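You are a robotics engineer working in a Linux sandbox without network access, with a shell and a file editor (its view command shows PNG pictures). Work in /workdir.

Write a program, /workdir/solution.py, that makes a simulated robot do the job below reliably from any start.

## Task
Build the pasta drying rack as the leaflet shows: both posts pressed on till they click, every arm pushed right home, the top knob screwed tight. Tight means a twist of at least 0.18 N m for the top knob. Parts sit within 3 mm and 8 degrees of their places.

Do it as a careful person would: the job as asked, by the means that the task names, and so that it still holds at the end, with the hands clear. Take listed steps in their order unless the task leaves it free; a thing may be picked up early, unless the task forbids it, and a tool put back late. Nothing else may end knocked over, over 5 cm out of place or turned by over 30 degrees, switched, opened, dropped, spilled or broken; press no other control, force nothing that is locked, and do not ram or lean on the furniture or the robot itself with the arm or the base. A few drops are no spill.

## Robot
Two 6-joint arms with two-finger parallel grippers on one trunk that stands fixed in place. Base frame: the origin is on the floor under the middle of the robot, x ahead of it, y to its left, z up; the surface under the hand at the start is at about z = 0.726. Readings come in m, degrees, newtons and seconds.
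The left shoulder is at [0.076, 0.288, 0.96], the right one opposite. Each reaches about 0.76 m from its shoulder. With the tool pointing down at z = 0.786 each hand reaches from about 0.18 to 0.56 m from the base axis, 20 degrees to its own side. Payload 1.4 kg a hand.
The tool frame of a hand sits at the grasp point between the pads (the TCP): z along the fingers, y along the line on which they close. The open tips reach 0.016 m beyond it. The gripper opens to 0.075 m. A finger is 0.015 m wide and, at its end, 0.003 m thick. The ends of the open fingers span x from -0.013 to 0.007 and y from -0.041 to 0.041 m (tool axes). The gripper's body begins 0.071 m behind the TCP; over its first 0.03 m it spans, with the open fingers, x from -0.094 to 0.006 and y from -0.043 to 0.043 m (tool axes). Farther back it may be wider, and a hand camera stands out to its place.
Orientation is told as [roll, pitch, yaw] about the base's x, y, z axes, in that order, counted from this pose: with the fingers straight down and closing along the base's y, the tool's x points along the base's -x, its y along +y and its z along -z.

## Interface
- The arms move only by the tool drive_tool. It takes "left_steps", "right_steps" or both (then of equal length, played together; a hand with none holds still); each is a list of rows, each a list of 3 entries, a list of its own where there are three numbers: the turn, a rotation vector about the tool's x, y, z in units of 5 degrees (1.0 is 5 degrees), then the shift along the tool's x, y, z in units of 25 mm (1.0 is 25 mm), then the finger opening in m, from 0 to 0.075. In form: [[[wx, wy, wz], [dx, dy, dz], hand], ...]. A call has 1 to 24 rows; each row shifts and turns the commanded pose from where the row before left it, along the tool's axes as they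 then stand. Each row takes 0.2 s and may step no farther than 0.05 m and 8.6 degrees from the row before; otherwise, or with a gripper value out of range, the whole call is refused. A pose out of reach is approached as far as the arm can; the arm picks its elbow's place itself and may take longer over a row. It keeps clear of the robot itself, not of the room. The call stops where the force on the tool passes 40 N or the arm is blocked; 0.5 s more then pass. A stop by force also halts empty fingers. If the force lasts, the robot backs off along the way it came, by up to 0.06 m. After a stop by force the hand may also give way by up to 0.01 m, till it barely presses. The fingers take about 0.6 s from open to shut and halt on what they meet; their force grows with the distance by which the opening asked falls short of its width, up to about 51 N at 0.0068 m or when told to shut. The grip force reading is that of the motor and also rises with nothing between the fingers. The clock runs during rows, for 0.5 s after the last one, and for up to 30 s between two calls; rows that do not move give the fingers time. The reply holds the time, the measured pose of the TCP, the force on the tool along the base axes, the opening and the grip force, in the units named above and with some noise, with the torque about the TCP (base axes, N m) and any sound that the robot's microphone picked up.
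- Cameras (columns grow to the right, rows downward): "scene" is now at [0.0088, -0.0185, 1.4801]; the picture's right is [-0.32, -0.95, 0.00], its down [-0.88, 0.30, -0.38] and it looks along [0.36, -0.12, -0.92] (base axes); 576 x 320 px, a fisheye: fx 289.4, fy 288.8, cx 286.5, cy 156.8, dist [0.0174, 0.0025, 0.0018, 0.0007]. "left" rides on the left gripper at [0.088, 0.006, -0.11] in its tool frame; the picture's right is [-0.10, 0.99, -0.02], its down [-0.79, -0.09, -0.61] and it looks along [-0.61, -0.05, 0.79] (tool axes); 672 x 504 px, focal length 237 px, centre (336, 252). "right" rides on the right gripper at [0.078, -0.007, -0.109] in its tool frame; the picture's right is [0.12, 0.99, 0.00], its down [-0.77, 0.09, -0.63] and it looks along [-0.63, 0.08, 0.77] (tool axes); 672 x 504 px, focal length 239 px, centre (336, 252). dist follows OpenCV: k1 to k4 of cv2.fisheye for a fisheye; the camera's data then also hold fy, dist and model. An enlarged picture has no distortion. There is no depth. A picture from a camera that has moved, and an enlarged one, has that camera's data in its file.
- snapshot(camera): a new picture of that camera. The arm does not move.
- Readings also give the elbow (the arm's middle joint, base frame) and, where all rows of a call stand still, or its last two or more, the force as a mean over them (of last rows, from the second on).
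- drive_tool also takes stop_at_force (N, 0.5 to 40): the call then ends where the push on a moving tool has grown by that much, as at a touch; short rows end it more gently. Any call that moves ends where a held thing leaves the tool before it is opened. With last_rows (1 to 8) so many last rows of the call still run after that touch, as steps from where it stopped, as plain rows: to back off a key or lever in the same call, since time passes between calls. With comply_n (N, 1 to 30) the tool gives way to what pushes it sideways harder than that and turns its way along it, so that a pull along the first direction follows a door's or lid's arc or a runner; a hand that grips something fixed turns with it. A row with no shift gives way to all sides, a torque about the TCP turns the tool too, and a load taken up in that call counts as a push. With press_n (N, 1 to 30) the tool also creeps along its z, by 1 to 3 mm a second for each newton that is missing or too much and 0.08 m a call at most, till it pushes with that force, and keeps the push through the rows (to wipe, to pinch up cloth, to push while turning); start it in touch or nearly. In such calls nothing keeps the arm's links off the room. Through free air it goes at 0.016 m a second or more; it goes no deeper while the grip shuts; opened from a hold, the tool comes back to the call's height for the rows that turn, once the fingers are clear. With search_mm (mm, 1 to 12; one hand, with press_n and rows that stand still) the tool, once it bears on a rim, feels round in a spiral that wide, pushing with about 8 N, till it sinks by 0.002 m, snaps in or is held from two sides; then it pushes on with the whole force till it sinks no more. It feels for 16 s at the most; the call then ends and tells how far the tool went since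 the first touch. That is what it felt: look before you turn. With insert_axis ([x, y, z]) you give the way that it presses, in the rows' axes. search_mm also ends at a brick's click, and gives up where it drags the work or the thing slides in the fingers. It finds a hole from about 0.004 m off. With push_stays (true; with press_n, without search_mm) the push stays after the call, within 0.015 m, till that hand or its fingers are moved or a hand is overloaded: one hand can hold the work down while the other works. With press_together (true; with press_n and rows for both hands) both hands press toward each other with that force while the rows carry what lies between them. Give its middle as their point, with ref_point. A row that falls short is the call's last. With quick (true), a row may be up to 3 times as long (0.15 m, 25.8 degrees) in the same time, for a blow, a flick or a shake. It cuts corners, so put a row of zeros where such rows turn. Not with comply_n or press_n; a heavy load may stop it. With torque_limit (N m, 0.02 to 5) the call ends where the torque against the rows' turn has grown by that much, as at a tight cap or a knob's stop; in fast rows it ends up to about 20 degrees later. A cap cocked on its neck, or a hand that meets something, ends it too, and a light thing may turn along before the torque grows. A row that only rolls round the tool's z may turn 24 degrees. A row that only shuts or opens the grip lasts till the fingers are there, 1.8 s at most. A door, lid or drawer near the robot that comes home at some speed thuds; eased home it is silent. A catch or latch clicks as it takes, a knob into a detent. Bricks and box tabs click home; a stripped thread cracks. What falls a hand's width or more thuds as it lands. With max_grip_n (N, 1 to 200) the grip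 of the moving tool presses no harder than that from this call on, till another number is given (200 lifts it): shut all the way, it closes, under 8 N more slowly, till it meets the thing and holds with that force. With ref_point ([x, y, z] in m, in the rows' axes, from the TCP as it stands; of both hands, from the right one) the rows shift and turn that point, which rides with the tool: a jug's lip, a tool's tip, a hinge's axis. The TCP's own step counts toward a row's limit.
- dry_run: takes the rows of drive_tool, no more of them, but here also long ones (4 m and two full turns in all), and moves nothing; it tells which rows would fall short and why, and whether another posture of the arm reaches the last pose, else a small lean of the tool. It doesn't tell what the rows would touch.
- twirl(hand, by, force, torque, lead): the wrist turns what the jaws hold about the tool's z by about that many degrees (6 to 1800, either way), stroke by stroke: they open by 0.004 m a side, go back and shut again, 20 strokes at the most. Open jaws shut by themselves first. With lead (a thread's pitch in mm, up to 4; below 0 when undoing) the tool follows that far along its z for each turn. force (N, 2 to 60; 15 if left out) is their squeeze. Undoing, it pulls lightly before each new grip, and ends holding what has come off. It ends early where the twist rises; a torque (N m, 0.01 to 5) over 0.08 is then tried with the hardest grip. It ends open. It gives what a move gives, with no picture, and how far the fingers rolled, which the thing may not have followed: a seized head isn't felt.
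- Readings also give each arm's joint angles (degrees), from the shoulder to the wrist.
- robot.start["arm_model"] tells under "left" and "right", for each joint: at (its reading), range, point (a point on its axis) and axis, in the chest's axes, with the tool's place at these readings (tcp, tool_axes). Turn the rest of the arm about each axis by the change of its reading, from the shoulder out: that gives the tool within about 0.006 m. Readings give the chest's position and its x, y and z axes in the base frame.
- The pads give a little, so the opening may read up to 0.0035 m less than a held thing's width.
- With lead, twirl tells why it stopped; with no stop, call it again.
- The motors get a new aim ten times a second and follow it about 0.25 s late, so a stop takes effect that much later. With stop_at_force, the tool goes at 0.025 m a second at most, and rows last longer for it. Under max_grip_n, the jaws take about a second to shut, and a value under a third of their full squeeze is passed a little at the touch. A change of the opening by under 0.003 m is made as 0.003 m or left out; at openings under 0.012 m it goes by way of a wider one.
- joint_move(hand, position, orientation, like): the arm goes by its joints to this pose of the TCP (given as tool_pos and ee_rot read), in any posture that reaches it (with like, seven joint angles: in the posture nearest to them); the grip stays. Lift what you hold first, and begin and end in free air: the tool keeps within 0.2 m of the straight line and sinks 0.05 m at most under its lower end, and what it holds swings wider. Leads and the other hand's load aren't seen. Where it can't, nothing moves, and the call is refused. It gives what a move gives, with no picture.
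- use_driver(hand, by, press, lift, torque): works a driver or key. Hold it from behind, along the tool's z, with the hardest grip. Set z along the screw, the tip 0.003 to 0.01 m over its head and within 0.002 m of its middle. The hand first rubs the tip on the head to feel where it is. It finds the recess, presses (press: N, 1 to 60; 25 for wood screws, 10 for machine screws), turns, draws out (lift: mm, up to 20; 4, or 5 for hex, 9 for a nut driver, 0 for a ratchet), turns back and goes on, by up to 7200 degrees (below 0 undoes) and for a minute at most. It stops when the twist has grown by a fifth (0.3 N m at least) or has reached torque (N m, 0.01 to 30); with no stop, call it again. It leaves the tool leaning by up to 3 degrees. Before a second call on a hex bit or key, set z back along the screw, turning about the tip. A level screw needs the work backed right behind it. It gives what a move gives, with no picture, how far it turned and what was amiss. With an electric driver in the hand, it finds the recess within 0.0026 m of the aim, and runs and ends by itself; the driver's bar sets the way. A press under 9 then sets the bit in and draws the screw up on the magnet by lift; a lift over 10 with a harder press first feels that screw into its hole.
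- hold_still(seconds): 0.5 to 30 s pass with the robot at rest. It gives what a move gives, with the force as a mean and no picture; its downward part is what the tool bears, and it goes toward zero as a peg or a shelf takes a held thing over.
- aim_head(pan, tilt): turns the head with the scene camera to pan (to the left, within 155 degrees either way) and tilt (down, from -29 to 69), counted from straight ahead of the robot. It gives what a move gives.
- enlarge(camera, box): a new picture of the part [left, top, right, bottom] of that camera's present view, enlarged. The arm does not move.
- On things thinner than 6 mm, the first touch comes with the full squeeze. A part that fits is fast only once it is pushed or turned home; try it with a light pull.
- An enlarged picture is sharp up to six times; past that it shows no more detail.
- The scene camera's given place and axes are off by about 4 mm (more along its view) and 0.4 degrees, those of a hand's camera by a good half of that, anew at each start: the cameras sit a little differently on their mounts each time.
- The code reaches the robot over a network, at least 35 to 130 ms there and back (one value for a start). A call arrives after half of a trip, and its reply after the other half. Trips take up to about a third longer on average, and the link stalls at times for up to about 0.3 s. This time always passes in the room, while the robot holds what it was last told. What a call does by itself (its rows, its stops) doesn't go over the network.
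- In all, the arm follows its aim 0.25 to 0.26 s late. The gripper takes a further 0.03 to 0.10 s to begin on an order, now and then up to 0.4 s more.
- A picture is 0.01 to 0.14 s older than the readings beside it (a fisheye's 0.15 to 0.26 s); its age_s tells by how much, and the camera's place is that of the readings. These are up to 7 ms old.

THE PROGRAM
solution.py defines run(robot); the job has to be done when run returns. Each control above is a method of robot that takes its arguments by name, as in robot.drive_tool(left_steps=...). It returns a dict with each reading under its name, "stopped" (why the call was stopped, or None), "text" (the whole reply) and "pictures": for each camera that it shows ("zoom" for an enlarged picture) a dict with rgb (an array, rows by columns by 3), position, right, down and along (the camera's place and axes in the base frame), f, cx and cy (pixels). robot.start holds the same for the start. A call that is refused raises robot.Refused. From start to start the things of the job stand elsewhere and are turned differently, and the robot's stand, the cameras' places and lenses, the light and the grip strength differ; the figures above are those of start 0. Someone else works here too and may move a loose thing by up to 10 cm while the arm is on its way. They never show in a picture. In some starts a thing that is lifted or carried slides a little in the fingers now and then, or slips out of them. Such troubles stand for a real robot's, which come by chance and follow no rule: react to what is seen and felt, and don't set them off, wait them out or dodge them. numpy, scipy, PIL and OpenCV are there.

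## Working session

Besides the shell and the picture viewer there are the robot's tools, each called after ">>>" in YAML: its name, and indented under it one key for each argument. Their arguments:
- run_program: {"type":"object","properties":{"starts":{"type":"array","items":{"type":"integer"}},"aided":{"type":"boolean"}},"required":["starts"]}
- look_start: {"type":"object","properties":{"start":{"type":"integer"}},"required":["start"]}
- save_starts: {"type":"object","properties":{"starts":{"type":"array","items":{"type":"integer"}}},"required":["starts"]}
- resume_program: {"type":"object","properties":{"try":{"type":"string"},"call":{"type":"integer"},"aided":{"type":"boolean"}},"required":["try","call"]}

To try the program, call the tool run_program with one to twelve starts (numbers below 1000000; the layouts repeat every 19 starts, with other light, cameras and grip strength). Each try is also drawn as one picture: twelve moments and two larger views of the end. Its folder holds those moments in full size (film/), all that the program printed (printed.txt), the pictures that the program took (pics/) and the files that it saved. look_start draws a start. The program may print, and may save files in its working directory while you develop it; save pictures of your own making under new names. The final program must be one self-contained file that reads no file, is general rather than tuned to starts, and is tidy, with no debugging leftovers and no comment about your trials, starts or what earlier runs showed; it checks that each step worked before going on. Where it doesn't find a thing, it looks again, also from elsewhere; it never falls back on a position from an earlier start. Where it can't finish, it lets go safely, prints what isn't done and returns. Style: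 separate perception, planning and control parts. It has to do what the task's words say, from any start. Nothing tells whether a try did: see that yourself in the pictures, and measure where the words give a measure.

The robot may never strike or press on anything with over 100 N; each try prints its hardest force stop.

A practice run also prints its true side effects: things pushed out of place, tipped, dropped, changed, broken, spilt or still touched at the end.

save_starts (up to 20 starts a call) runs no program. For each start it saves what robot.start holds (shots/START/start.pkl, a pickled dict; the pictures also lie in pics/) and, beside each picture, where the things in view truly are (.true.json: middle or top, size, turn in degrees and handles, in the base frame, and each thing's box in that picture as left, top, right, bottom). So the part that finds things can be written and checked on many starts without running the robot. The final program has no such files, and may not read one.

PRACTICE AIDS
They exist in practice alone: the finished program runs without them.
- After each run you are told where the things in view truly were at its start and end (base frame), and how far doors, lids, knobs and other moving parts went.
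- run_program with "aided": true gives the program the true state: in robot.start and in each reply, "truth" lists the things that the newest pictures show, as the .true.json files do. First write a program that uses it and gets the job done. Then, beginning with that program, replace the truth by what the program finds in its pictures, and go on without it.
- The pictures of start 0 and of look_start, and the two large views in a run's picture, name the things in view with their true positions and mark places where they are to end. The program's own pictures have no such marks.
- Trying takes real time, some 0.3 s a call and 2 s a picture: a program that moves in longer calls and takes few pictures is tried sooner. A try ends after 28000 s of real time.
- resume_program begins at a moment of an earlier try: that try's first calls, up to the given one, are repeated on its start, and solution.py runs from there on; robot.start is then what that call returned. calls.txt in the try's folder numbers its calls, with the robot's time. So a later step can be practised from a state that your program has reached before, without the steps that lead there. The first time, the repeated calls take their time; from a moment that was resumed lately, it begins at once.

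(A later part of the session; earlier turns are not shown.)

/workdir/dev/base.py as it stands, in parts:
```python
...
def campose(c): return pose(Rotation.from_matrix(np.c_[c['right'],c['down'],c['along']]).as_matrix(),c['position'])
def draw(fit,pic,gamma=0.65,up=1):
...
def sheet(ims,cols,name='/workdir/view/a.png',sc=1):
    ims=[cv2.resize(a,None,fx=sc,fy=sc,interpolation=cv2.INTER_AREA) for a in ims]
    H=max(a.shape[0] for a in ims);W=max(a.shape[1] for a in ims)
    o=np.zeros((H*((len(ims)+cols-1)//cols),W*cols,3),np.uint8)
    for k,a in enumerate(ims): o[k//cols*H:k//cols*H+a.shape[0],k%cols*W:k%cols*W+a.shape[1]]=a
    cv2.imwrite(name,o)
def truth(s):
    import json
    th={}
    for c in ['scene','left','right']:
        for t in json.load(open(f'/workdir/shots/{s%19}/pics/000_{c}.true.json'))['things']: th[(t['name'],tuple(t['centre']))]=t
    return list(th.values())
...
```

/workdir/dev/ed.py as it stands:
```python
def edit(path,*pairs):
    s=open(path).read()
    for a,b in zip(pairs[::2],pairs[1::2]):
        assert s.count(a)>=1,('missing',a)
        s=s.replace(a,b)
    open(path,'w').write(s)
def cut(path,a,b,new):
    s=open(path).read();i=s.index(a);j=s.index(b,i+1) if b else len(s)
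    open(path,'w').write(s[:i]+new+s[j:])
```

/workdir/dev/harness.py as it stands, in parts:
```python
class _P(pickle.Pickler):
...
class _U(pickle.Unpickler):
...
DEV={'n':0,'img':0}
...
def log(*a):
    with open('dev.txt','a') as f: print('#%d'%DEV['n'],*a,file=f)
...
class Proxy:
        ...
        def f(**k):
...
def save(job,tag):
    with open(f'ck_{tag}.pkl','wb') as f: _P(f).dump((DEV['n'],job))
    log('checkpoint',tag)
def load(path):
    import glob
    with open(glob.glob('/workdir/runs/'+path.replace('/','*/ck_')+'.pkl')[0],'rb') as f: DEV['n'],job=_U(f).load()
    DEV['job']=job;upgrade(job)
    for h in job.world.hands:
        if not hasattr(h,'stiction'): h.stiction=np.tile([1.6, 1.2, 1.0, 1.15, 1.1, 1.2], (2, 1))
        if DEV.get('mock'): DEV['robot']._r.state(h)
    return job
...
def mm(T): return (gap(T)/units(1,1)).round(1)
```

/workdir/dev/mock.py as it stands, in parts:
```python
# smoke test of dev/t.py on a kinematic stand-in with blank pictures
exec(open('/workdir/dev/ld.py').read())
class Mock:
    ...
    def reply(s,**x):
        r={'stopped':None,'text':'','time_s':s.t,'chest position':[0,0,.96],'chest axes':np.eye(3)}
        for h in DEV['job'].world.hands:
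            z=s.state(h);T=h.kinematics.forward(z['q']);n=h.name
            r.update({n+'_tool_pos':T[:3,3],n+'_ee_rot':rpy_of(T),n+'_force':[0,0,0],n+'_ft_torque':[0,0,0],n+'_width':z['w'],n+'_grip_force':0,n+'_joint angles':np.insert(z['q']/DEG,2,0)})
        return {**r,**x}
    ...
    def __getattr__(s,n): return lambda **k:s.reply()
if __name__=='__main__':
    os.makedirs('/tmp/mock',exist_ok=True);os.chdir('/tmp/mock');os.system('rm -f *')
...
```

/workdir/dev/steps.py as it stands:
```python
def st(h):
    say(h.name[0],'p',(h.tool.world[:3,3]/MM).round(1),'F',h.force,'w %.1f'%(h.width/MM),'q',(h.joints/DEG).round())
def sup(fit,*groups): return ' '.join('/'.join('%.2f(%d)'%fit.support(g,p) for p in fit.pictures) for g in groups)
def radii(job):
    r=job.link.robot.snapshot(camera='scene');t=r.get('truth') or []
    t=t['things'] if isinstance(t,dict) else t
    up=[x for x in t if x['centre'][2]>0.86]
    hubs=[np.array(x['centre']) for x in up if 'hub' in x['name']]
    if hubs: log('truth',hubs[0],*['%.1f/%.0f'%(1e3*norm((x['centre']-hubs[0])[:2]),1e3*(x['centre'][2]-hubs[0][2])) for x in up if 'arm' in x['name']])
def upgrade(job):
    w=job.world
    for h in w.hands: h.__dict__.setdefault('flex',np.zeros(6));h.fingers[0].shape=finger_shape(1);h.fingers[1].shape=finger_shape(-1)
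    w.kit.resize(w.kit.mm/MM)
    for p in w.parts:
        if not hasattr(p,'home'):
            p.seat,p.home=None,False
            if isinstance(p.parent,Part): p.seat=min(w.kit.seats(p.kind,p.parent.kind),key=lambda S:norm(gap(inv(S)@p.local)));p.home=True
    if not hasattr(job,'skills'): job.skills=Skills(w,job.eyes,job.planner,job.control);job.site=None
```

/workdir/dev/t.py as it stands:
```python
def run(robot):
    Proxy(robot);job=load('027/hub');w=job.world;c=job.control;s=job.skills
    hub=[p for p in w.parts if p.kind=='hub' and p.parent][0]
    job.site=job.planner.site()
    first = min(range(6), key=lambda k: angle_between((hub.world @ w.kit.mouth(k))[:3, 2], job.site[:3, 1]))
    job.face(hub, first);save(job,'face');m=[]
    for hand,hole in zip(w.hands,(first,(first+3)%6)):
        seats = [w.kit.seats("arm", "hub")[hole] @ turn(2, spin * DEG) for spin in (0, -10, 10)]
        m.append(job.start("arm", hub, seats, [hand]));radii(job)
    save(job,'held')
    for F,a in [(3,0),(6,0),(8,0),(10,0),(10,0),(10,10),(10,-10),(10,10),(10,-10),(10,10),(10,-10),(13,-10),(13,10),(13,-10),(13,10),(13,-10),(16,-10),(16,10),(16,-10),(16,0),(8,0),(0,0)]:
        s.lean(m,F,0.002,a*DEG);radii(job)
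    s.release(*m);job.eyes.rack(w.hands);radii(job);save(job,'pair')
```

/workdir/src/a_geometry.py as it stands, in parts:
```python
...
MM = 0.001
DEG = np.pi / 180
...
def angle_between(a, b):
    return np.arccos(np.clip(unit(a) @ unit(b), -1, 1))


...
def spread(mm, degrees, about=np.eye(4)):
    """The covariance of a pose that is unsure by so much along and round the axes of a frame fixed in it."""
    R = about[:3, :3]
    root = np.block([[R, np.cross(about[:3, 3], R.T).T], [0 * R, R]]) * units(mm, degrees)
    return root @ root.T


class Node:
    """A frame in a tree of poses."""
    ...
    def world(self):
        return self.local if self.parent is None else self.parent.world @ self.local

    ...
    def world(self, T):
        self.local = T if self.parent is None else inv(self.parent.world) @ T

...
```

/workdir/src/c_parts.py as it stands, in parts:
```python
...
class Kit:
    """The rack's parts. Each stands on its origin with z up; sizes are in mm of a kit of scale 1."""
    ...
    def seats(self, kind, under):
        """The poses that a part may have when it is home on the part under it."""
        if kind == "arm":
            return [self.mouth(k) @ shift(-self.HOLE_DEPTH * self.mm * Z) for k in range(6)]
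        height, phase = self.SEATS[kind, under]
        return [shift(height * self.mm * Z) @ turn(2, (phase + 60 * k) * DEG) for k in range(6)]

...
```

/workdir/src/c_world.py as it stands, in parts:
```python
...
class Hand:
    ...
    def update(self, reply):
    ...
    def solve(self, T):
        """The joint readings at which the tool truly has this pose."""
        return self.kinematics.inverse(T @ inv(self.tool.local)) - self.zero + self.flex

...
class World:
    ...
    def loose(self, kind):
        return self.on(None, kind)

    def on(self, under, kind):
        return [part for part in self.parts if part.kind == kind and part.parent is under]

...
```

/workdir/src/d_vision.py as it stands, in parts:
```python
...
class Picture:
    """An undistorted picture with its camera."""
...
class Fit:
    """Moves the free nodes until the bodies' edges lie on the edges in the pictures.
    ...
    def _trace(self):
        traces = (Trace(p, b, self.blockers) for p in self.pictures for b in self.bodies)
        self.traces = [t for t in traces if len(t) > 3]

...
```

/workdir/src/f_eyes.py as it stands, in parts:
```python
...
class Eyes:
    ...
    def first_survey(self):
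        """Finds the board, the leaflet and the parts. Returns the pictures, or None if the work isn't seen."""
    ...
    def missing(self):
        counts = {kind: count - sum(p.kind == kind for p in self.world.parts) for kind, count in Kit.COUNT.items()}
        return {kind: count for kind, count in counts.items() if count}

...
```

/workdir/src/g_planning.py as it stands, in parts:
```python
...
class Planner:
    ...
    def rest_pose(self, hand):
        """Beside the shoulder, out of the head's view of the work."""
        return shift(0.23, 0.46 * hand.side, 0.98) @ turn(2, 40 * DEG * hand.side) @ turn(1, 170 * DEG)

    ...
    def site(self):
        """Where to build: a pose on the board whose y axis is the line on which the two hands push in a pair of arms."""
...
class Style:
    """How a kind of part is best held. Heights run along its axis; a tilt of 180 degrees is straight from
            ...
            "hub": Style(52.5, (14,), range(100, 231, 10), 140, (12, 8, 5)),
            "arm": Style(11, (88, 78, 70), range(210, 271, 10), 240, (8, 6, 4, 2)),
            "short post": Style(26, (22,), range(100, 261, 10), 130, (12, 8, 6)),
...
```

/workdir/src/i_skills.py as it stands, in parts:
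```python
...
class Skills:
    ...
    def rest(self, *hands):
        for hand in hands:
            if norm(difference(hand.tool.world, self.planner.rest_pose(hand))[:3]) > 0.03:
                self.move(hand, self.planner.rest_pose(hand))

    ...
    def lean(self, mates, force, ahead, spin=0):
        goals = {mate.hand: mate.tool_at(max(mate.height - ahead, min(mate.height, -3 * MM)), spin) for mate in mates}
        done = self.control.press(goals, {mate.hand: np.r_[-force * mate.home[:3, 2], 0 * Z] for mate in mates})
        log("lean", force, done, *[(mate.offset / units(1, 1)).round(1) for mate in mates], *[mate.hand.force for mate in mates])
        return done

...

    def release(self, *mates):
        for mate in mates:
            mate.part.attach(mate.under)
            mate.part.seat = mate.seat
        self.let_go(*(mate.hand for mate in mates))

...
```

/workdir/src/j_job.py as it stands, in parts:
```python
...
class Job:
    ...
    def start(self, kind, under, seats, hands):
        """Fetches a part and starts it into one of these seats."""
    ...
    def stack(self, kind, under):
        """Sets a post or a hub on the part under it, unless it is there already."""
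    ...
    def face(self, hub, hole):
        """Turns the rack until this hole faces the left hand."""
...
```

>>> resume_program:
  try: "027_start0"
  call: 163
  aided: true

```text
start 0: the program crashed; ended at 394 s after 142 calls; force stops 0; side effects: rack arm0 is still touched; picture: runs/034_start0/film.png
truly, at the start (base frame, m): rack foot middle [0.36, -0.001, 0.751], turned -114.0 degrees; six-sided hub middle [0.606, -0.023, 0.743], turned -156.0 degrees; drying arm middle [0.446, 0.141, 0.749], turned 167.0 degrees; drying arm middle [0.455, 0.178, 0.749], turned 167.0 degrees; drying arm middle [0.464, 0.216, 0.749], turned 167.0 degrees; drying arm middle [0.473, 0.254, 0.749], turned 167.0 degrees; drying arm middle [0.482, 0.292, 0.749], turned 167.0 degrees; drying arm middle [0.491, 0.329, 0.749], turned 167.0 degrees; six-sided hub middle [0.503, -0.329, 0.747], turned -67.0 degrees; drying arm middle [0.377, -0.147, 0.749], turned 167.0 degrees; drying arm middle [0.368, -0.185, 0.749], turned 167.0 degrees; drying arm middle [0.359, -0.222, 0.749], turned 167.0 degrees; drying arm middle [0.35, -0.26, 0.749], turned 167.0 degrees; drying arm middle [0.341, -0.298, 0.749], turned 167.0 degrees; drying arm middle [0.332, -0.336, 0.749], turned 167.0 degrees; long post middle [0.524, -0.03, 0.748], turned 167.0 degrees
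truly, at the end (base frame, m): rack foot middle [0.356, 0.012, 0.751], turned -89.0 degrees; six-sided hub middle [0.606, -0.023, 0.743], turned -156.0 degrees; drying arm middle [0.357, 0.101, 0.91], turned 90.0 degrees; drying arm middle [0.455, 0.178, 0.749], turned 167.0 degrees; drying arm middle [0.464, 0.216, 0.749], turned 167.0 degrees; drying arm middle [0.473, 0.254, 0.749], turned 167.0 degrees; drying arm middle [0.482, 0.292, 0.749], turned 167.0 degrees; drying arm middle [0.491, 0.329, 0.749], turned 167.0 degrees; six-sided hub middle [0.356, 0.012, 0.904], turned 30.0 degrees; drying arm middle [0.377, -0.147, 0.749], turned 167.0 degrees; drying arm middle [0.368, -0.185, 0.749], turned 167.0 degrees; drying arm middle [0.359, -0.222, 0.749], turned 167.0 degrees; drying arm middle [0.35, -0.26, 0.749], turned 167.0 degrees; drying arm middle [0.341, -0.298, 0.749], turned 167.0 degrees; drying arm middle [0.332, -0.336, 0.749], turned 167.0 degrees; long post middle [0.356, 0.012, 0.84], turned -91.0 degrees
Traceback (most recent call last):
  File "solution.py", line 2136, in run
    m.append(job.start("arm", hub, seats, [hand]));radii(job)
             ~~~~~~~~~^^^^^^^^^^^^^^^^^^^^^^^^^^^
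  File "solution.py", line 1972, in start
    self.skills.enter(mate, *{"arm": (5.5 * MM, 1.5), "knob": (0, 2)}.get(kind, (5 * MM, 4)))
    ~~~~~~~~~~~~~~~~~^^^^^^^^^^^^^^^^^^^^^^^^^^^^^^^^^^^^^^^^^^^^^^^^^^^^^^^^^^^^^^^^^^^^^^^^
  File "solution.py", line 1857, in enter
    raise Trouble(f"the {mate.part.kind} doesn't go in")
<run_path>.Trouble: the arm doesn't go in
```

```bash
cd /workdir && dev/lg 034 'tap'
```

```text
#163 face 24.554818140781087 [-3.129 5.082 -0. ]
#167 rack 0.94(289)/0.92(233) [345.9 -0.1 750. ] lon-0.8 hub0.3
#171 take hub (([0.8, -0.7, 0.1, -0.4, 0.3, 0.3]), 0.0512)
#177 rack 0.94(292)/0.92(176) [345.4 2.1 750. ] lon-0.8 hub0.2
#179 face 0.7984729721644407 [-1.587 2.502 -0. ]
#179 checkpoint face
#179 fetch arm left 0.5 90.5 tilt 240
#182 locate arm 0.97(131) 0.86(567) 0.97 [-2.2 0.9 -0.1 0.1 -0.3 0.1]
#185 take arm (([0. , -1.2, -0.6, 0.4, -0.1, 0.1]), 0.0096)
#187 in hand arm 0.92 [-0.4 1.9 1.2 0.3 0.2 0.8]
#190 in hand arm 0.93 [-0.4 -0.1 1. 0. -0.1 -0.1]
#192 look 0.89(51)/0.93(576) 1.00(29)/0.93(43) [1.9 -2.5 39.7 -0.4 -0.9 0.2] doubt 0.35 [345. 1.7 750.1]
#197 look 0.97(66)/0.93(579) 1.00(29)/0.92(41) [-0.2 1.2 17.5 -0.3 -0.1 -0.1] doubt 0.32 [345.2 1.9 750.1]
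#201 look 0.93(65)/0.93(579) 1.00(29)/0.91(41) [0.1 -0.6 17.5 -0.3 -0.3 -0.5] doubt 0.29 [345. 1.8 750.1]
#202 creep [-0.5 -0.9 15.5 -0.2 0.4 -0.4]
#203 creep [0.6 -0.6 13.4 -0.4 -0.4 -0.7]
#204 creep [0.7 0.5 10. -0.1 0.4 -0.4]
#205 lean 0.0 True [0.4 1.7 8.7 -0.2 -0.3 -0.3] [-3.86 4.11 -1.78]
#206 lean 0.75 True [0.4 1.5 7.1 -0. -0.2 0.2] [-4.54 3.23 -2.2 ]
#207 lean 0 True [0.4 -0. 8.7 -0.1 -0.2 -0. ] [-3.05 1.17 -1.11]
#209 look 0.96(66)/0.93(581) 1.00(23)/1.00(22) [0.7 0.6 10.5 0.3 -0.2 0.1] doubt 1.68 [345.1 0.1 750.1]
#210 lean 0.0 True [0.2 1.6 8.3 0.2 -0.3 0.2] [2.11 0.76 0.78]
#211 lean 0.75 True [-0.1 1.5 6.7 0.2 -0.1 0.1] [-1.96 2.87 -0.4 ]
#212 lean 0 True [0.1 0.1 8.1 -0.1 -0.2 0.1] [-0.23 0.25 0.28]
#214 look 0.95(66)/0.93(579) 1.00(24)/1.00(22) [0.5 0.6 10.4 0.3 -0.1 0. ] doubt 1.68 [345.2 -2.1 750.2]
#223 look 0.93(66)/0.93(580) 1.00(22)/1.00(22) [0.5 0.7 10.2 -0.1 0. -0. ] doubt 1.75 [346.3 5.2 750.2]
#226 look 0.90(65)/0.91(582) 1.00(22)/1.00(26) [0.8 0.7 10.6 0.1 0. 0.4] doubt 1.73 [346.5 11.6 750.3]
#235 look 0.87(65)/0.90(583) 1.00(22)/1.00(26) [0.5 0.8 11. -0. 0.2 0.2] doubt 1.78 [346.5 18.3 750.5]
#244 look 0.90(62)/0.90(585) 1.00(22)/1.00(26) [0.1 0.9 10.2 -0.7 0.9 0.5] doubt 1.77 [347.4 24.8 750.6]
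#245 lean 0.0 True [2.3 1.4 9.5 -0.2 -0.4 0.2] [-4.44 3.31 -2.1 ]
#246 lean 0.75 True [1.7 2.3 7.5 0.1 -0.2 0.2] [-4.37 3.76 -2.18]
#247 lean 0 True [1.9 1.1 9.3 -0.1 -0.3 0.2] [-2.57 0.69 -2.69]
#249 look 0.93(62)/0.92(583) 1.00(22)/1.00(27) [-0.5 0.9 10.7 -0.1 1.1 0.9] doubt 1.77 [346.4 23. 750.6]
#250 lean 0.0 True [0.7 1.3 8.2 -0. -0.1 0.4] [-2.11 2.68 -1.76]
#251 lean 0.75 True [0.5 1.1 5. -0.1 -0.2 0. ] [-2.71 2.38 -1.32]
#252 lean 0 True [1. 0.1 6.6 -0.2 -0.3 -0. ] [-1.87 -0.12 -1.61]
#254 look 0.94(63)/0.93(579) 1.00(23)/1.00(24) [-0.4 0.8 10.1 -0.1 0.6 0.5] doubt 1.77 [347.3 18.9 750.7]
#262 look 0.96(61)/0.92(582) 0.98(29)/1.00(31) [-1.1 0.8 14. -0.2 -0.2 0.3] doubt 0.44 [348.9 27.7 750.7]
#272 look 0.82(63)/0.93(582) 1.00(23)/1.00(28) [0.4 0.5 13.8 0.4 -0.7 0.3] doubt 1.87 [349.4 29.8 750.7]
#273 creep [-0.8 -0.5 10. 0.3 0.2 0.3]
#274 lean 0.0 True [-0.4 0.3 8.9 0.1 -0.1 0.4] [4.5 0.32 1.55]
#275 lean 0.75 True [-0.5 -0.1 5.7 -0. -0.2 0.1] [3.56 0.52 1.73]
#276 lean 0 True [-0.4 -0.6 6.5 -0.1 -0. 0.1] [4.01 -1.39 2.88]
#278 look 0.81(68)/0.92(582) 1.00(27)/1.00(27) [0.4 0.5 12.3 0.1 -0.3 0. ] doubt 1.78 [350.8 24.2 750.8]
#279 lean 0.0 True [0.4 0.9 11.1 0. -0.3 0.1] [0.47 1.07 0.1 ]
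#280 lean 0.75 True [-0.2 0.6 9.5 0. -0.1 -0. ] [-1.75 2.59 -0.43]
#281 lean 1.5 True [-1.4 -0.2 5.7 0.1 0.2 -0.4] [-3.85 3.38 -1.59]
#282 lean 0 True [-0.3 0.2 6.4 0. 0. 0. ] [-4.87 2.52 -2.55]
#284 look 0.78(69)/0.93(580) 1.00(25)/1.00(26) [0.2 0.6 11.8 0.2 0. -0. ] doubt 1.74 [351.5 18.4 750.8]
#294 look 0.77(69)/0.92(582) 1.00(22)/1.00(28) [0.1 0.6 12.2 0.1 0.3 0.1] doubt 1.73 [351.8 24.1 750.9]
#295 lean 0.0 True [1. 1.2 11.2 -0.1 -0.2 0.1] [-2.23 2.56 -1.39]
#296 lean 0.75 True [0.2 1.7 8.4 -0. -0. 0. ] [-2.39 3.1 -1.21]
#297 lean 1.5 True [-0.2 2. 3.9 -0. 0.2 0. ] [-4.28 4.03 -1.42]
#298 lean 0 True [1.3 1.3 5.1 -0.1 -0.1 0.4] [-5.55 2.4 -2.53]
#300 look 0.79(68)/0.93(579) 1.00(24)/1.00(26) [0.4 0.5 11.7 0.2 0.1 0.6] doubt 1.72 [350.5 16.3 750.9]
#301 lean 0.0 True [0. 0.3 9.4 0.1 -0. 0.2] [2.6 0.7 1.32]
#302 lean 0.75 True [0.1 0.1 7.1 0. -0.1 -0.1] [-0.95 2.21 0.31]
#303 lean 0 True [-0.1 -0.4 7.8 -0.1 -0.1 -0. ] [0.71 -0.1 -0.03]
#305 look 0.90(68)/0.92(580) 1.00(24)/1.00(24) [0.8 0.3 10.7 0.3 -0.7 -0.3] doubt 1.67 [351.8 13.4 750.9]
```

```bash
cd /workdir && sed -i 's/"arm": (5.5 \* MM, 1.5)/"arm": (3.2 * MM, 1.5)/' src/j_job.py && python - <<'E'
s=open('dev/t.py').read()
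s=s.replace("load('027/hub')","load('034/face')").replace("    job.site=job.planner.site()\n","").replace("job.face(hub, first);save(job,'face');","")
open('dev/t.py','w').write(s)
E
dev/mk
```

```text
(no output)
```

>>> resume_program:
  try: "034_start0"
  call: 179
  aided: true

```text
start 0: the program ran to its end; ended at 392 s after 118 calls; force stops 0; side effects: none; picture: runs/035_start0/film.png
truly, at the start (base frame, m): rack foot middle [0.36, -0.001, 0.751], turned -114.0 degrees; six-sided hub middle [0.606, -0.023, 0.743], turned -156.0 degrees; drying arm middle [0.446, 0.141, 0.749], turned 167.0 degrees; drying arm middle [0.455, 0.178, 0.749], turned 167.0 degrees; drying arm middle [0.464, 0.216, 0.749], turned 167.0 degrees; drying arm middle [0.473, 0.254, 0.749], turned 167.0 degrees; drying arm middle [0.482, 0.292, 0.749], turned 167.0 degrees; drying arm middle [0.491, 0.329, 0.749], turned 167.0 degrees; six-sided hub middle [0.503, -0.329, 0.747], turned -67.0 degrees; drying arm middle [0.377, -0.147, 0.749], turned 167.0 degrees; drying arm middle [0.368, -0.185, 0.749], turned 167.0 degrees; drying arm middle [0.359, -0.222, 0.749], turned 167.0 degrees; drying arm middle [0.35, -0.26, 0.749], turned 167.0 degrees; drying arm middle [0.341, -0.298, 0.749], turned 167.0 degrees; drying arm middle [0.332, -0.336, 0.749], turned 167.0 degrees; long post middle [0.524, -0.03, 0.748], turned 167.0 degrees
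truly, at the end (base frame, m): rack foot middle [0.351, 0.002, 0.751], turned -93.0 degrees; six-sided hub middle [0.606, -0.023, 0.743], turned -156.0 degrees; drying arm middle [0.354, 0.083, 0.91], turned 88.0 degrees; drying arm middle [0.455, 0.178, 0.749], turned 167.0 degrees; drying arm middle [0.464, 0.216, 0.749], turned 167.0 degrees; drying arm middle [0.473, 0.254, 0.749], turned 167.0 degrees; drying arm middle [0.482, 0.292, 0.749], turned 167.0 degrees; drying arm middle [0.491, 0.329, 0.749], turned 167.0 degrees; six-sided hub middle [0.351, 0.003, 0.904], turned 27.0 degrees; drying arm middle [0.346, -0.078, 0.91], turned -94.0 degrees; drying arm middle [0.368, -0.185, 0.749], turned 167.0 degrees; drying arm middle [0.359, -0.222, 0.749], turned 167.0 degrees; drying arm middle [0.35, -0.26, 0.749], turned 167.0 degrees; drying arm middle [0.341, -0.298, 0.749], turned 167.0 degrees; drying arm middle [0.332, -0.336, 0.749], turned 167.0 degrees; long post middle [0.351, 0.002, 0.84], turned -95.0 degrees
```

```bash
cd /workdir && dev/lg 035 'tap' | sed 's/truth \[[^]]*\]/T/' | W=150 cut -c1-150
```

```text
#179 fetch arm left 0.5 90.5 tilt 240
#182 locate arm 0.97(131) 0.86(567) 0.97 [-2.2 1.2 -0.1 0.1 -0.2 0.1]
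#184 take arm (([-0.8, -0.6, -1.2, 0.4, -0.2, 0. ]), 0.0096)
#186 in hand arm 0.92 [-0.5 1.4 1.2 0.3 0.3 0.6]
#189 in hand arm 0.94 [-0.3 -0.1 1.1 0. -0.2 -0.1]
#191 look 0.88(56)/0.93(577) 1.00(29)/0.93(43) [1.5 -2.4 39.6 -0.5 -1.1 -0.2] doubt 0.35 [345. 1.7 750.1]
#196 look 0.98(71)/0.93(580) 1.00(29)/0.86(41) [-0.7 0.5 17.9 -0.1 0.2 0.4] doubt 0.26 [345. 1.8 750.1]
#201 look 0.92(65)/0.93(581) 1.00(29)/1.00(29) [1. -0.3 14.5 -0.2 -0.4 -0.1] doubt 0.40 [344.8 1.7 750.2]
#210 look 0.94(72)/0.93(581) 1.00(29)/0.86(42) [-0.4 0.5 17.5 0.4 0.3 0.3] doubt 0.29 [344.7 1.7 750.2]
#211 creep [-0.1 0.3 15.2 0.3 -0.2 -0.1]
#212 creep [0.2 1.7 13.6 0.3 0.1 0.4]
#213 creep [0.2 0.9 11.9 0. -0.2 0. ]
#214 lean 0.0 True [0.2 -0.1 8.4 -0. 0. -0.1] [-3.85 3.62 -1.39]
#215 lean 0 True [0.3 -0.1 8.7 -0. 0. -0.1] [-2.5 1.88 -2.17]
#217 look 0.62(69)/0.92(580) 1.00(21)/1.00(21) [0.2 0.1 8. -2. -0.5 0.3] doubt 1.93 [345.1 2. 750.2]
#218 T 90.0/6
#218 fetch arm right 0.6 89.2 tilt 250
#221 locate arm 0.95(131) 0.95(599) 0.95 [-1.6 -0.8 -0.3 -0.2 -0.1 -0.1]
#224 take arm (([-0.2, 1.3, 0.4, -0.6, -0. , 0.4]), 0.0098)
#226 in hand arm 0.89 [-1.1 -0.7 0. 0.1 -0. -0.4]
#229 in hand arm 0.90 [-0.3 0.1 0.6 -0. -0.2 0.1]
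#231 look 1.00(7)/0.92(576) 0.99(25)/0.90(27) [3. 0.3 40.9 0.3 -0.5 -0.2] doubt 0.66 [345.1 2. 750.2]
#236 look 1.00(6)/0.93(575) 0.92(33)/0.79(25) [1.2 -1.1 17.3 0.2 -0.3 0.6] doubt 0.43 [345.2 2. 750.1]
#239 look 0.93(8)/0.93(575) 0.95(33)/0.80(25) [0.3 -0.1 17.8 0.1 0.3 0.3] doubt 0.40 [345.3 2.1 750.1]
#240 creep [2.5 0.2 15.4 0.2 0.6 -0. ]
#241 creep [0.8 -0.1 12.8 -0.2 1.3 0.1]
#242 lean 0.0 True [0.6 -0.8 11.5 -0. -0.2 -0.2] [-3.44 -4.49 -2.06]
#243 lean 0.75 True [0.3 -0.6 9.7 0. -0.1 0. ] [-3.27 -4.14 -1.68]
#244 lean 0 True [0.8 0.3 11.3 0.2 -0.2 -0. ] [-1.82 -0.98 -1.14]
#246 look 0.98(9)/0.93(579) 0.86(30)/1.00(6) [1.9 0.1 10.7 -0.2 -0.6 -0.1] doubt 1.80 [345.2 2. 750.1]
#247 T 90.0/6 90.1/5
#247 checkpoint held
#248 lean 3 True [0.5 0.7 8. -0.8 -0.3 0.5] [0.9 -1.5 8.3 -0.2 -0.2 -0.1] [-5.12 3.96 -1.22] [3.42 0. 0.78]
#249 T 90.1/6 89.1/5
#250 lean 6 True [0.6 0.3 7.5 -0.3 -0.3 0.1] [1.5 -1.2 8.3 0.1 -0.3 -0.2] [-5.13 9.22 -0.47] [-3.63 -10.45 -0.5 ]
#251 T 90.1/6 89.1/4
#252 lean 8 True [0.9 0.6 7.3 -0.2 -0.3 0.1] [1.5 -1.2 8.4 0. -0.3 -0.2] [-4.05 11.23 0.4 ] [-4.14 -12.4 -0.92]
#253 T 90.1/6 89.1/4
#254 lean 10 True [1. 0.6 7.4 -0.3 -0.3 0.2] [1.8 -1.1 8.5 0.1 -0.4 -0.2] [-2.18 12.25 -0.35] [-4.53 -13.46 -1.21]
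#255 T 89.1/6 89.1/4
#256 lean 10 True [1. 0.6 7.3 -0.3 -0.3 0.2] [1.7 -1.2 8.4 0.1 -0.3 -0.2] [-1.84 12.31 0.26] [-3.24 -12.88 -1.44]
#257 T 89.1/6 89.1/4
#258 lean 10 True [1.5 -0.5 7.6 -0.2 -0.6 9.8] [1.3 -0.9 7.1 0. -0.4 9.6] [-5.94 10.95 -1.63] [4.41 -7.65 2.95]
#259 T 88.1/6 88.2/4
#260 lean 10 True [1. -1.2 5.1 -0.4 -0. -9.8] [1.6 -2.7 6.5 0.1 -0.2 -10.5] [5.89 8.37 2.1 ] [-7.15 -11.48 -2.51]
#261 T 88.2/5 85.3/4
#262 lean 10 True [1.7 -1. 5.4 -0.1 -0.4 9.4] [0.2 -0.8 4.2 0.6 0. 9.4] [-5.8 10.67 -2.16] [4.21 -7.13 2.39]
#263 T 86.2/5 85.3/4
#264 lean 10 True [0.5 -0.3 4.2 -0.6 -0.2 -9.7] [0.4 -1.8 2.7 0.1 -0.2 -10.1] [6.05 8.22 2.03] [-7.34 -12.31 -1.79]
#265 T 85.1/5 84.2/5
#266 lean 10 True [-0.3 -0.5 3.9 -0.1 -0.3 9.2] [-0.2 0.2 0.9 0.6 -0.1 9.5] [-5.89 11.37 -0.94] [4.45 -7.61 2.82]
#267 T 85.1/7 82.2/4
#268 lean 10 True [-1.1 -0.7 0.4 -0.1 0.4 -10.1] [-0.5 -0.5 -1.5 0.3 0.2 -9.8] [5.82 8.1 2.83] [-6.79 -11.09 -2.09]
#269 T 80.1/5 81.2/5
#270 lean 13 True [0.2 -0.1 -0.2 -0.2 -0.3 -10.1] [-0.6 -0.8 -1.6 0.2 -0.2 -10.2] [-2.18 17.19 -0.45] [-6.42 -16.61 -1.7 ]
#271 T 80.1/6 81.2/5
#272 lean 13 True [0.7 0.1 0.3 0.1 -0.5 9.7] [-1.4 1.6 -2.7 0.6 -0.1 10.1] [-6.09 13.64 -1.59] [4.28 -10.39 3.76]
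#273 T 81.1/6 80.2/5
#274 lean 13 True [0.1 -1. -1.1 -0.5 -0.4 -9.9] [-0.8 -0.3 -1.5 0.1 -0.1 -9.7] [5.87 12.64 3.23] [-8.03 -14.98 -1.37]
#275 T 81.1/6 80.2/6
#276 lean 13 True [1.9 -0.1 -0.2 0. -0.8 9.6] [-1.7 2.1 -3.1 0.7 0. 10.2] [-6.35 14.25 -1.81] [4.27 -11.46 3.59]
#277 T 81.1/5 80.2/5
#278 lean 13 True [0.1 -1.7 -1.2 -0.5 -0.2 -9.8] [-1.2 0.3 -2.2 0.1 0.1 -9.7] [5.97 11.68 3.48] [-7.67 -14.81 -1.89]
#279 T 80.1/6 80.2/6
#280 lean 16 True [-0.1 -1.1 -1.8 -0.3 -0.1 -9.9] [-1.3 0.3 -2.2 0.1 0.1 -9.8] [3.63 16.11 2.88] [-5.74 -18.73 -1.14]
#281 T 80.1/6 81.2/6
#282 lean 16 True [1. -0.5 -0.4 -0.1 -0.3 9.8] [-0.9 2.7 -3.2 1. 0.1 10. ] [-6.6 17.06 -1.33] [4.07 -14.45 3.92]
#283 T 80.1/5 81.2/5
#284 lean 16 True [0.1 -1.7 -1.4 -0.7 -0.2 -10. ] [-0.7 1.1 -2.3 0.3 -0.1 -9.7] [6.78 15.08 3.24] [-7.65 -18.08 -1.22]
#285 T 80.1/6 80.2/5
#286 lean 16 True [0.2 -0.6 -0.7 -0.2 -0.4 -0.3] [-1.4 2.1 -3.1 0.7 -0. 0.1] [-5.87 16.99 -1.61] [4.8 -13.65 3.97]
#287 T 80.1/6 81.2/6
#288 lean 8 True [-0.3 -0.9 -1.2 -0.1 -0.3 -0.4] [-1.5 1.3 -4.1 0.5 0.3 0.1] [-3.93 9.84 -0.56] [2.08 -5.96 4.69]
#289 T 80.1/6 81.2/5
#290 lean 0 True [-0.3 -1.2 -1.4 -0.3 -0.2 -0.3] [-1.3 1.6 -3.9 0.2 0.2 0.3] [-4.76 4.16 -1.04] [-2.32 -2.37 1.68]
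#291 T 80.1/6 81.2/5
#296 rack 0.87(772)/0.91(704)/0.91(625) [347.7 4.1 750. ] lon-0.1 arm1.4 arm-0.2 hub0.4
#297 T 80.1/6 81.2/6
#297 checkpoint pair
```

```bash
cd /workdir
python - <<'E'
import sys;sys.path.insert(0,'dev')
from ed import *
edit('src/g_planning.py','"arm": Style(11, (88, 78, 70), range(210, 271, 10), 240, (8, 6, 4, 2))','"arm": Style(11, (88, 78, 70), range(210, 271, 10), 225, (8, 6, 4, 2))')
edit('src/i_skills.py','''    def release(self, *mates):''','''    def work_in(self, mates):
        """Pushes two opposite arms toward each other and twists them to and fro, until they go no deeper."""
        force, left = 12, []
        for share in (0.3, 0.65):
            self.lean(mates, share * force, 2 * MM)
        while len(left) < 12 and (len(left) < 3 or left[-3] - left[-1] > 2 * MM):
            done = all([self.lean(mates, force, 2 * MM, spin * DEG) for spin in (10, -10)])
            force = min(force + 1, 16) if done else force - 3
            left.append(sum(mate.height for mate in mates))
            if force < 6 or np.ptp([mate.height for mate in mates]) > 25 * MM:
                break
        for share in (1, 0.5, 0):
            self.lean(mates, share * force, 0)

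    def release(self, *mates):''')
E
cat > dev/t.py <<'E'
def run(robot):
    Proxy(robot);job=load('035/pair');w=job.world;c=job.control;s=job.skills
    s.rest(*w.hands)
    post=w.on(w.foot,'long post')[0]
    stub=job.stack('short post',post);save(job,'stub')
    hub=job.stack('hub',stub);save(job,'hub2')
    mate=job.start('knob',stub,w.kit.seats('knob','short post'),w.hands);save(job,'knob')
E
dev/mk
```

```text
(no output)
```

>>> resume_program:
  try: "035_start0"
  call: 297
  aided: true

```text
start 0: the program crashed; ended at 404 s after 4 calls; force stops 0; side effects: none; picture: runs/036_start0/film.png
truly, at the start (base frame, m): rack foot middle [0.36, -0.001, 0.751], turned -114.0 degrees; six-sided hub middle [0.606, -0.023, 0.743], turned -156.0 degrees; drying arm middle [0.446, 0.141, 0.749], turned 167.0 degrees; drying arm middle [0.455, 0.178, 0.749], turned 167.0 degrees; drying arm middle [0.464, 0.216, 0.749], turned 167.0 degrees; drying arm middle [0.473, 0.254, 0.749], turned 167.0 degrees; drying arm middle [0.482, 0.292, 0.749], turned 167.0 degrees; drying arm middle [0.491, 0.329, 0.749], turned 167.0 degrees; six-sided hub middle [0.503, -0.329, 0.747], turned -67.0 degrees; drying arm middle [0.377, -0.147, 0.749], turned 167.0 degrees; drying arm middle [0.368, -0.185, 0.749], turned 167.0 degrees; drying arm middle [0.359, -0.222, 0.749], turned 167.0 degrees; drying arm middle [0.35, -0.26, 0.749], turned 167.0 degrees; drying arm middle [0.341, -0.298, 0.749], turned 167.0 degrees; drying arm middle [0.332, -0.336, 0.749], turned 167.0 degrees; long post middle [0.524, -0.03, 0.748], turned 167.0 degrees
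truly, at the end (base frame, m): rack foot middle [0.351, 0.002, 0.751], turned -93.0 degrees; six-sided hub middle [0.606, -0.023, 0.743], turned -156.0 degrees; drying arm middle [0.355, 0.083, 0.91], turned 87.0 degrees; drying arm middle [0.455, 0.178, 0.749], turned 167.0 degrees; drying arm middle [0.464, 0.216, 0.749], turned 167.0 degrees; drying arm middle [0.473, 0.254, 0.749], turned 167.0 degrees; drying arm middle [0.482, 0.292, 0.749], turned 167.0 degrees; drying arm middle [0.491, 0.329, 0.749], turned 167.0 degrees; six-sided hub middle [0.351, 0.002, 0.904], turned 27.0 degrees; drying arm middle [0.346, -0.078, 0.91], turned -94.0 degrees; drying arm middle [0.368, -0.185, 0.749], turned 167.0 degrees; drying arm middle [0.359, -0.222, 0.749], turned 167.0 degrees; drying arm middle [0.35, -0.26, 0.749], turned 167.0 degrees; drying arm middle [0.341, -0.298, 0.749], turned 167.0 degrees; drying arm middle [0.332, -0.336, 0.749], turned 167.0 degrees; long post middle [0.351, 0.002, 0.84], turned -95.0 degrees
Traceback (most recent call last):
  File "solution.py", line 2146, in run
    stub=job.stack('short post',post);save(job,'stub')
  File "solution.py", line 1993, in stack
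    mate = self.start(kind, under, world.kit.seats(kind, under.kind), world.hands)
  File "solution.py", line 1981, in start
    hand = self.fetch(kind, goals, way_out, hands)
  File "solution.py", line 1959, in fetch
    raise Trouble(f"no way to take the {kind}")
<run_path>.Trouble: no way to take the short post
```

```bash
cd /workdir && dev/lg 036 'tap' | sed 's/truth \[[^]]*\]/T/' | cut -c1-150
```

```text
grep: /workdir/runs/036*/dev.txt: No such file or directory
```

```bash
cd /workdir && cat dev/s2.py dev/ld.py; cat dev/p2.py | head -20; ls runs | tr '\n' ' '
```

```text
import glob,sys,os;os.environ["OPENBLAS_NUM_THREADS"]="1"
for f in sorted(glob.glob('src/[a-e]_*.py'))+['dev/base.py']: exec(open(f).read())
class W:
    def __init__(s): s.parts=[];s.top=0.734;s.table=0.725;s.kit=Kit(1.02);s.plate=Node(np.eye(4),None,Shape(slack=5*MM));s.plate.shape.add_piece(box((-100,157),(-410,410),(870,890)))
    def bodies(s): return s.parts+[s.plate]
    def ground(s,p):
        l=place(inv(s.board.world),p);return s.top-9*s.kit.mm*(np.abs(l[:2])>np.array(Kit.BOARD)*s.kit.mm).any()
    def arm_height(s,p): return 14
    def plausible(s,p):
        l=place(inv(s.board.world),p);m=place(inv(s.leaf),p)
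        return (np.abs(l[:2])<np.array(Kit.BOARD)*s.kit.mm+0.15).all() and not(m[0]>0.01 and abs(m[1])<0.2+0.3*m[0]) and p[0]>0.19
ims=[];EXTRA=int(os.environ.get('X',0))
for s in map(int,sys.argv[1:]):
    L=pickle.load(open(glob.glob(f'runs/00[78]_start{s}/log.pkl')[0],'rb'));t0=time.time()
    ps=[Picture(c,Node(campose(c))) for c in L[2:]];w=W()
    v=PlanView(ps,w.top);T,wd=v.board();w.kit.resize(wd/0.766);w.board=Part('board',w.kit,T@shift(-152*w.kit.mm*X))
    sv=Survey(w,ps);w.leaf=sv.leaflet();w.kit.resize(sv.gauge());o=''
    f=Fit(ps,[w.board],{w.board:spread((5,5,8),(.3,.3,1))},[w.plate]).run();o+='%.1f'%((w.board.world[2,3]-w.top)/MM)
    for kind in('foot','long post','arm','hub','knob','short post'):
        F=sv.find(kind,Kit.COUNT[kind]+EXTRA);w.parts+=F[:Kit.COUNT[kind]];o+=f' {kind[:5]} '+' '.join('%.2f'%p.share for p in F[10*(kind=='arm'):])
    print(s,'s%.3f b%.2f'%(w.kit.mm/MM,f.support()[0]),o,'%.0fs'%(time.time()-t0),[(p.kind,int(angle_between(p.world[:3,2],Z)/DEG)) for p in w.parts if p.kind in('hub','knob','short post')])
    p=Picture(L[1],Node(campose(L[1])));f=Fit([p],w.parts+[w.board],{w.board:spread(1,1)});f._trace();im=draw(f,p,up=1.3)
    u=(p.project(place(w.leaf,[[0,-.195,0],[0,.195,0]]))*1.3).astype(int);cv2.line(im,tuple(map(int,u[0])),tuple(map(int,u[1])),(0,0,255),2);ims.append(im[200:570])
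sheet(ims,3,sc=0.65,name=os.environ.get('O','view/a.png'))
import glob,sys,os
os.environ["OPENBLAS_NUM_THREADS"]="1"
for f in sorted(glob.glob('/workdir/src/[a-z]_*.py'))+['/workdir/dev/base.py','/workdir/dev/harness.py','/workdir/dev/steps.py']: exec(compile(open(f).read(),f,'exec'))
exec(open('dev/ld.py').read())
job=load('027/hub');w=job.world;hub=[p for p in w.parts if p.kind=='hub' and p.parent][0];foot=w.loose('foot')[0];f0=foot.world
for x in (0.35,0.42,0.5):
 for dz in (0,0.061):
  print('x',x,'dz',dz)
  for tilt in (120,130,140,220,230,240,250,260,270):
    row=[]
    for az in range(-30,181,15):
        foot.world=shift(x,0,f0[2,3]+dz)@turn(2,az*DEG-heading(hub.world[:3,0])+heading(foot.world[:3,0]))
        h=w.hands[0];S=hub.world@w.kit.seats('arm','hub')[0]
        best=-99
        for way in np.arange(0,360,15):
            G=shift(0.088*Z)@turn(2,way*DEG)@turn(1,tilt*DEG)@shift(-0.008*Z);T=S@G
            if T[2,2]<0.1 and abs(T[2,1])<0.3:
                q=h.solve(T);m=h.kinematics.margin(q)/DEG
                if m>0 and Clearance(w,h,0.03)(q)[0]<0: m=-1
                best=max(best,m)
        row.append('%3d'%best if best>-2 else '  .')
    print(tilt,' '.join(row))
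002_start1 003_start1 004_start1 005_start1 006_start1 007_start0 007_start13 007_start15 007_start19 007_start2 007_start20 007_start21 007_start5 007_start9 008_start10 008_start11 008_start12 008_start14 008_start16 008_start17 008_start18 008_start3 008_start4 008_start6 008_start7 008_start8 009_start1 010_start1 011_start0 012_start0 013_start0 014_start0 015_start0 016_start0 017_start0 018_start0 019_start0 020_start0 021_start0 022_start0 023_start0 024_start0 025_start0 026_start0 027_start0 028_start0 029_start0 030_start0 031_start0 032_start0 033_start0 034_start0 035_start0 036_start0 
```

```bash
cd /workdir && mkdir -p worlds && cat > dev/s3.py <<'E'
exec(open('/workdir/dev/mock.py').read().split("if __name__")[0])
ims=[]
for s in map(int,sys.argv[1:]):
    L=pickle.load(open(glob.glob(f'runs/00[78]_start{s if s!=1 else 20}/log.pkl')[0],'rb'));t0=time.time()
    m=Mock();m.start=pickle.load(open(f'shots/{s%19}/start.pkl','rb'));job=DEV['job']=Job(Proxy(m));w=job.world
    w.head.local=campose(L[2]);job.eyes.tiles=lambda:[Picture(c,w.scene) for c in L[2:]]
    for h in w.hands:
        q=h.solve(job.planner.rest_pose(h));m.st[h.name]={'T':job.planner.rest_pose(h),'q':q,'w':0.075};h.aim=m.st[h.name]['T']
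    for h in w.hands: h.update(m.reply())
    job.eyes.first_survey();del job.eyes.tiles
    with open(f'worlds/{s}.pkl','wb') as f: _P(f).dump((0,job))
    print(s,'s%.3f'%(w.kit.mm/MM),job.eyes.missing(),*['%s %.2f'%(k[:5],min([p.share for p in w.loose(k)],default=0)) for k in Kit.COUNT],'%.0fs'%(time.time()-t0),[int(angle_between(p.world[:3,2],Z)/DEG) for p in w.parts if p.kind in('hub','knob','short post')],flush=True)
    p=Picture(L[1],Node(campose(L[1])));f=Fit([p],w.parts+[w.board],{w.board:spread(1,1)});f._trace();im=draw(f,p,up=1.3)
    ims.append(im[200:570])
sheet(ims,3,sc=0.65,name=os.environ.get('O','view/a.png'))
E
(O=view/b.png python dev/s3.py 10 11 12 13 14 15 16 17 18 > /tmp/o2 2>&1 &) ; python dev/s3.py 0 1 2 3 4 5 6 7 8 9; sleep 5; cat /tmp/o2
```

```text
0 s0.996 {} foot 0.93 long  0.91 hub 0.77 arm 0.96 short 0.78 knob 0.87 7s [9, 0, 5, 91]
1 s1.013 {} foot 0.94 long  0.93 hub 0.85 arm 0.96 short 0.83 knob 0.89 6s [0, 9, 5, 85]
2 s0.994 {} foot 0.91 long  0.90 hub 0.85 arm 0.94 short 0.87 knob 0.94 6s [0, 0, 4, 88]
3 s1.059 {} foot 0.92 long  0.91 hub 0.82 arm 0.95 short 0.78 knob 0.92 7s [13, 0, 5, 89]
4 s1.012 {} foot 0.88 long  0.92 hub 0.84 arm 0.92 short 0.74 knob 0.92 6s [0, 0, 2, 0]
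5 s0.987 {} foot 0.93 long  0.93 hub 0.89 arm 0.98 short 0.80 knob 0.93 6s [0, 0, 2, 89]
6 s1.053 {} foot 0.89 long  0.93 hub 0.87 arm 0.81 short 0.75 knob 0.92 5s [11, 11, 5, 0]
7 s1.048 {} foot 0.86 long  0.91 hub 0.87 arm 0.92 short 0.78 knob 0.91 7s [1, 0, 6, 91]
8 s0.990 {} foot 0.87 long  0.94 hub 0.89 arm 0.97 short 0.78 knob 0.98 5s [0, 10, 5, 92]
9 s1.050 {} foot 0.92 long  0.90 hub 0.86 arm 0.97 short 0.74 knob 0.94 13s [0, 0, 2, 94]
10 s1.012 {'long post': 1, 'short post': 1} foot 0.91 long  0.00 hub 0.80 arm 0.97 short 0.00 knob 0.88 14s [0, 0, 2]
11 s1.045 {} foot 0.91 long  0.91 hub 0.89 arm 0.95 short 0.82 knob 0.83 8s [0, 11, 2, 89]
12 s1.055 {} foot 0.88 long  0.93 hub 0.89 arm 0.96 short 0.77 knob 0.87 6s [0, 10, 2, 86]
13 s1.015 {} foot 0.88 long  0.75 hub 0.79 arm 0.97 short 0.70 knob 0.87 24s [10, 11, 3, 1]
14 s1.028 {} foot 0.92 long  0.90 hub 0.89 arm 0.95 short 0.76 knob 0.86 8s [0, 1, 2, 85]
15 s1.044 {} foot 0.93 long  0.96 hub 0.87 arm 0.95 short 0.82 knob 0.90 7s [0, 0, 2, 86]
```

```bash
cd /workdir && sleep 15; tail -3 /tmp/o2; cat > /tmp/v.py <<'E'
exec(open('/workdir/dev/ld.py').read())
ims=[]
for s in (10,13):
    L=pickle.load(open(glob.glob(f'runs/00[78]_start{s}/log.pkl')[0],'rb'))
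    job=_U(open(f'worlds/{s}.pkl','rb')).load()[1];w=job.world
    p=Picture(L[4],Node(campose(L[4])));f=Fit([p],w.parts+[w.board],{w.board:spread(1,1)});f._trace();ims.append(draw(f,p,up=1.3)[200:])
    print([(t['name'],t['centre']) for t in truth(s) if 'post' in t['name']])
sheet(ims,2)
E
python /tmp/v.py
```

```text
16 s1.052 {} foot 0.87 long  0.91 hub 0.88 arm 0.93 short 0.76 knob 0.91 9s [0, 10, 4, 89]
17 s1.000 {} foot 0.91 long  0.91 hub 0.80 arm 0.95 short 0.72 knob 0.90 10s [0, 4, 1, 1]
18 s1.048 {} foot 0.93 long  0.93 hub 0.80 arm 0.98 short 0.77 knob 0.86 6s [0, 0, 3, 91]
[('long post', [0.499, -0.054, 0.748])]
[('long post', [0.571, 0.071, 0.741])]
```

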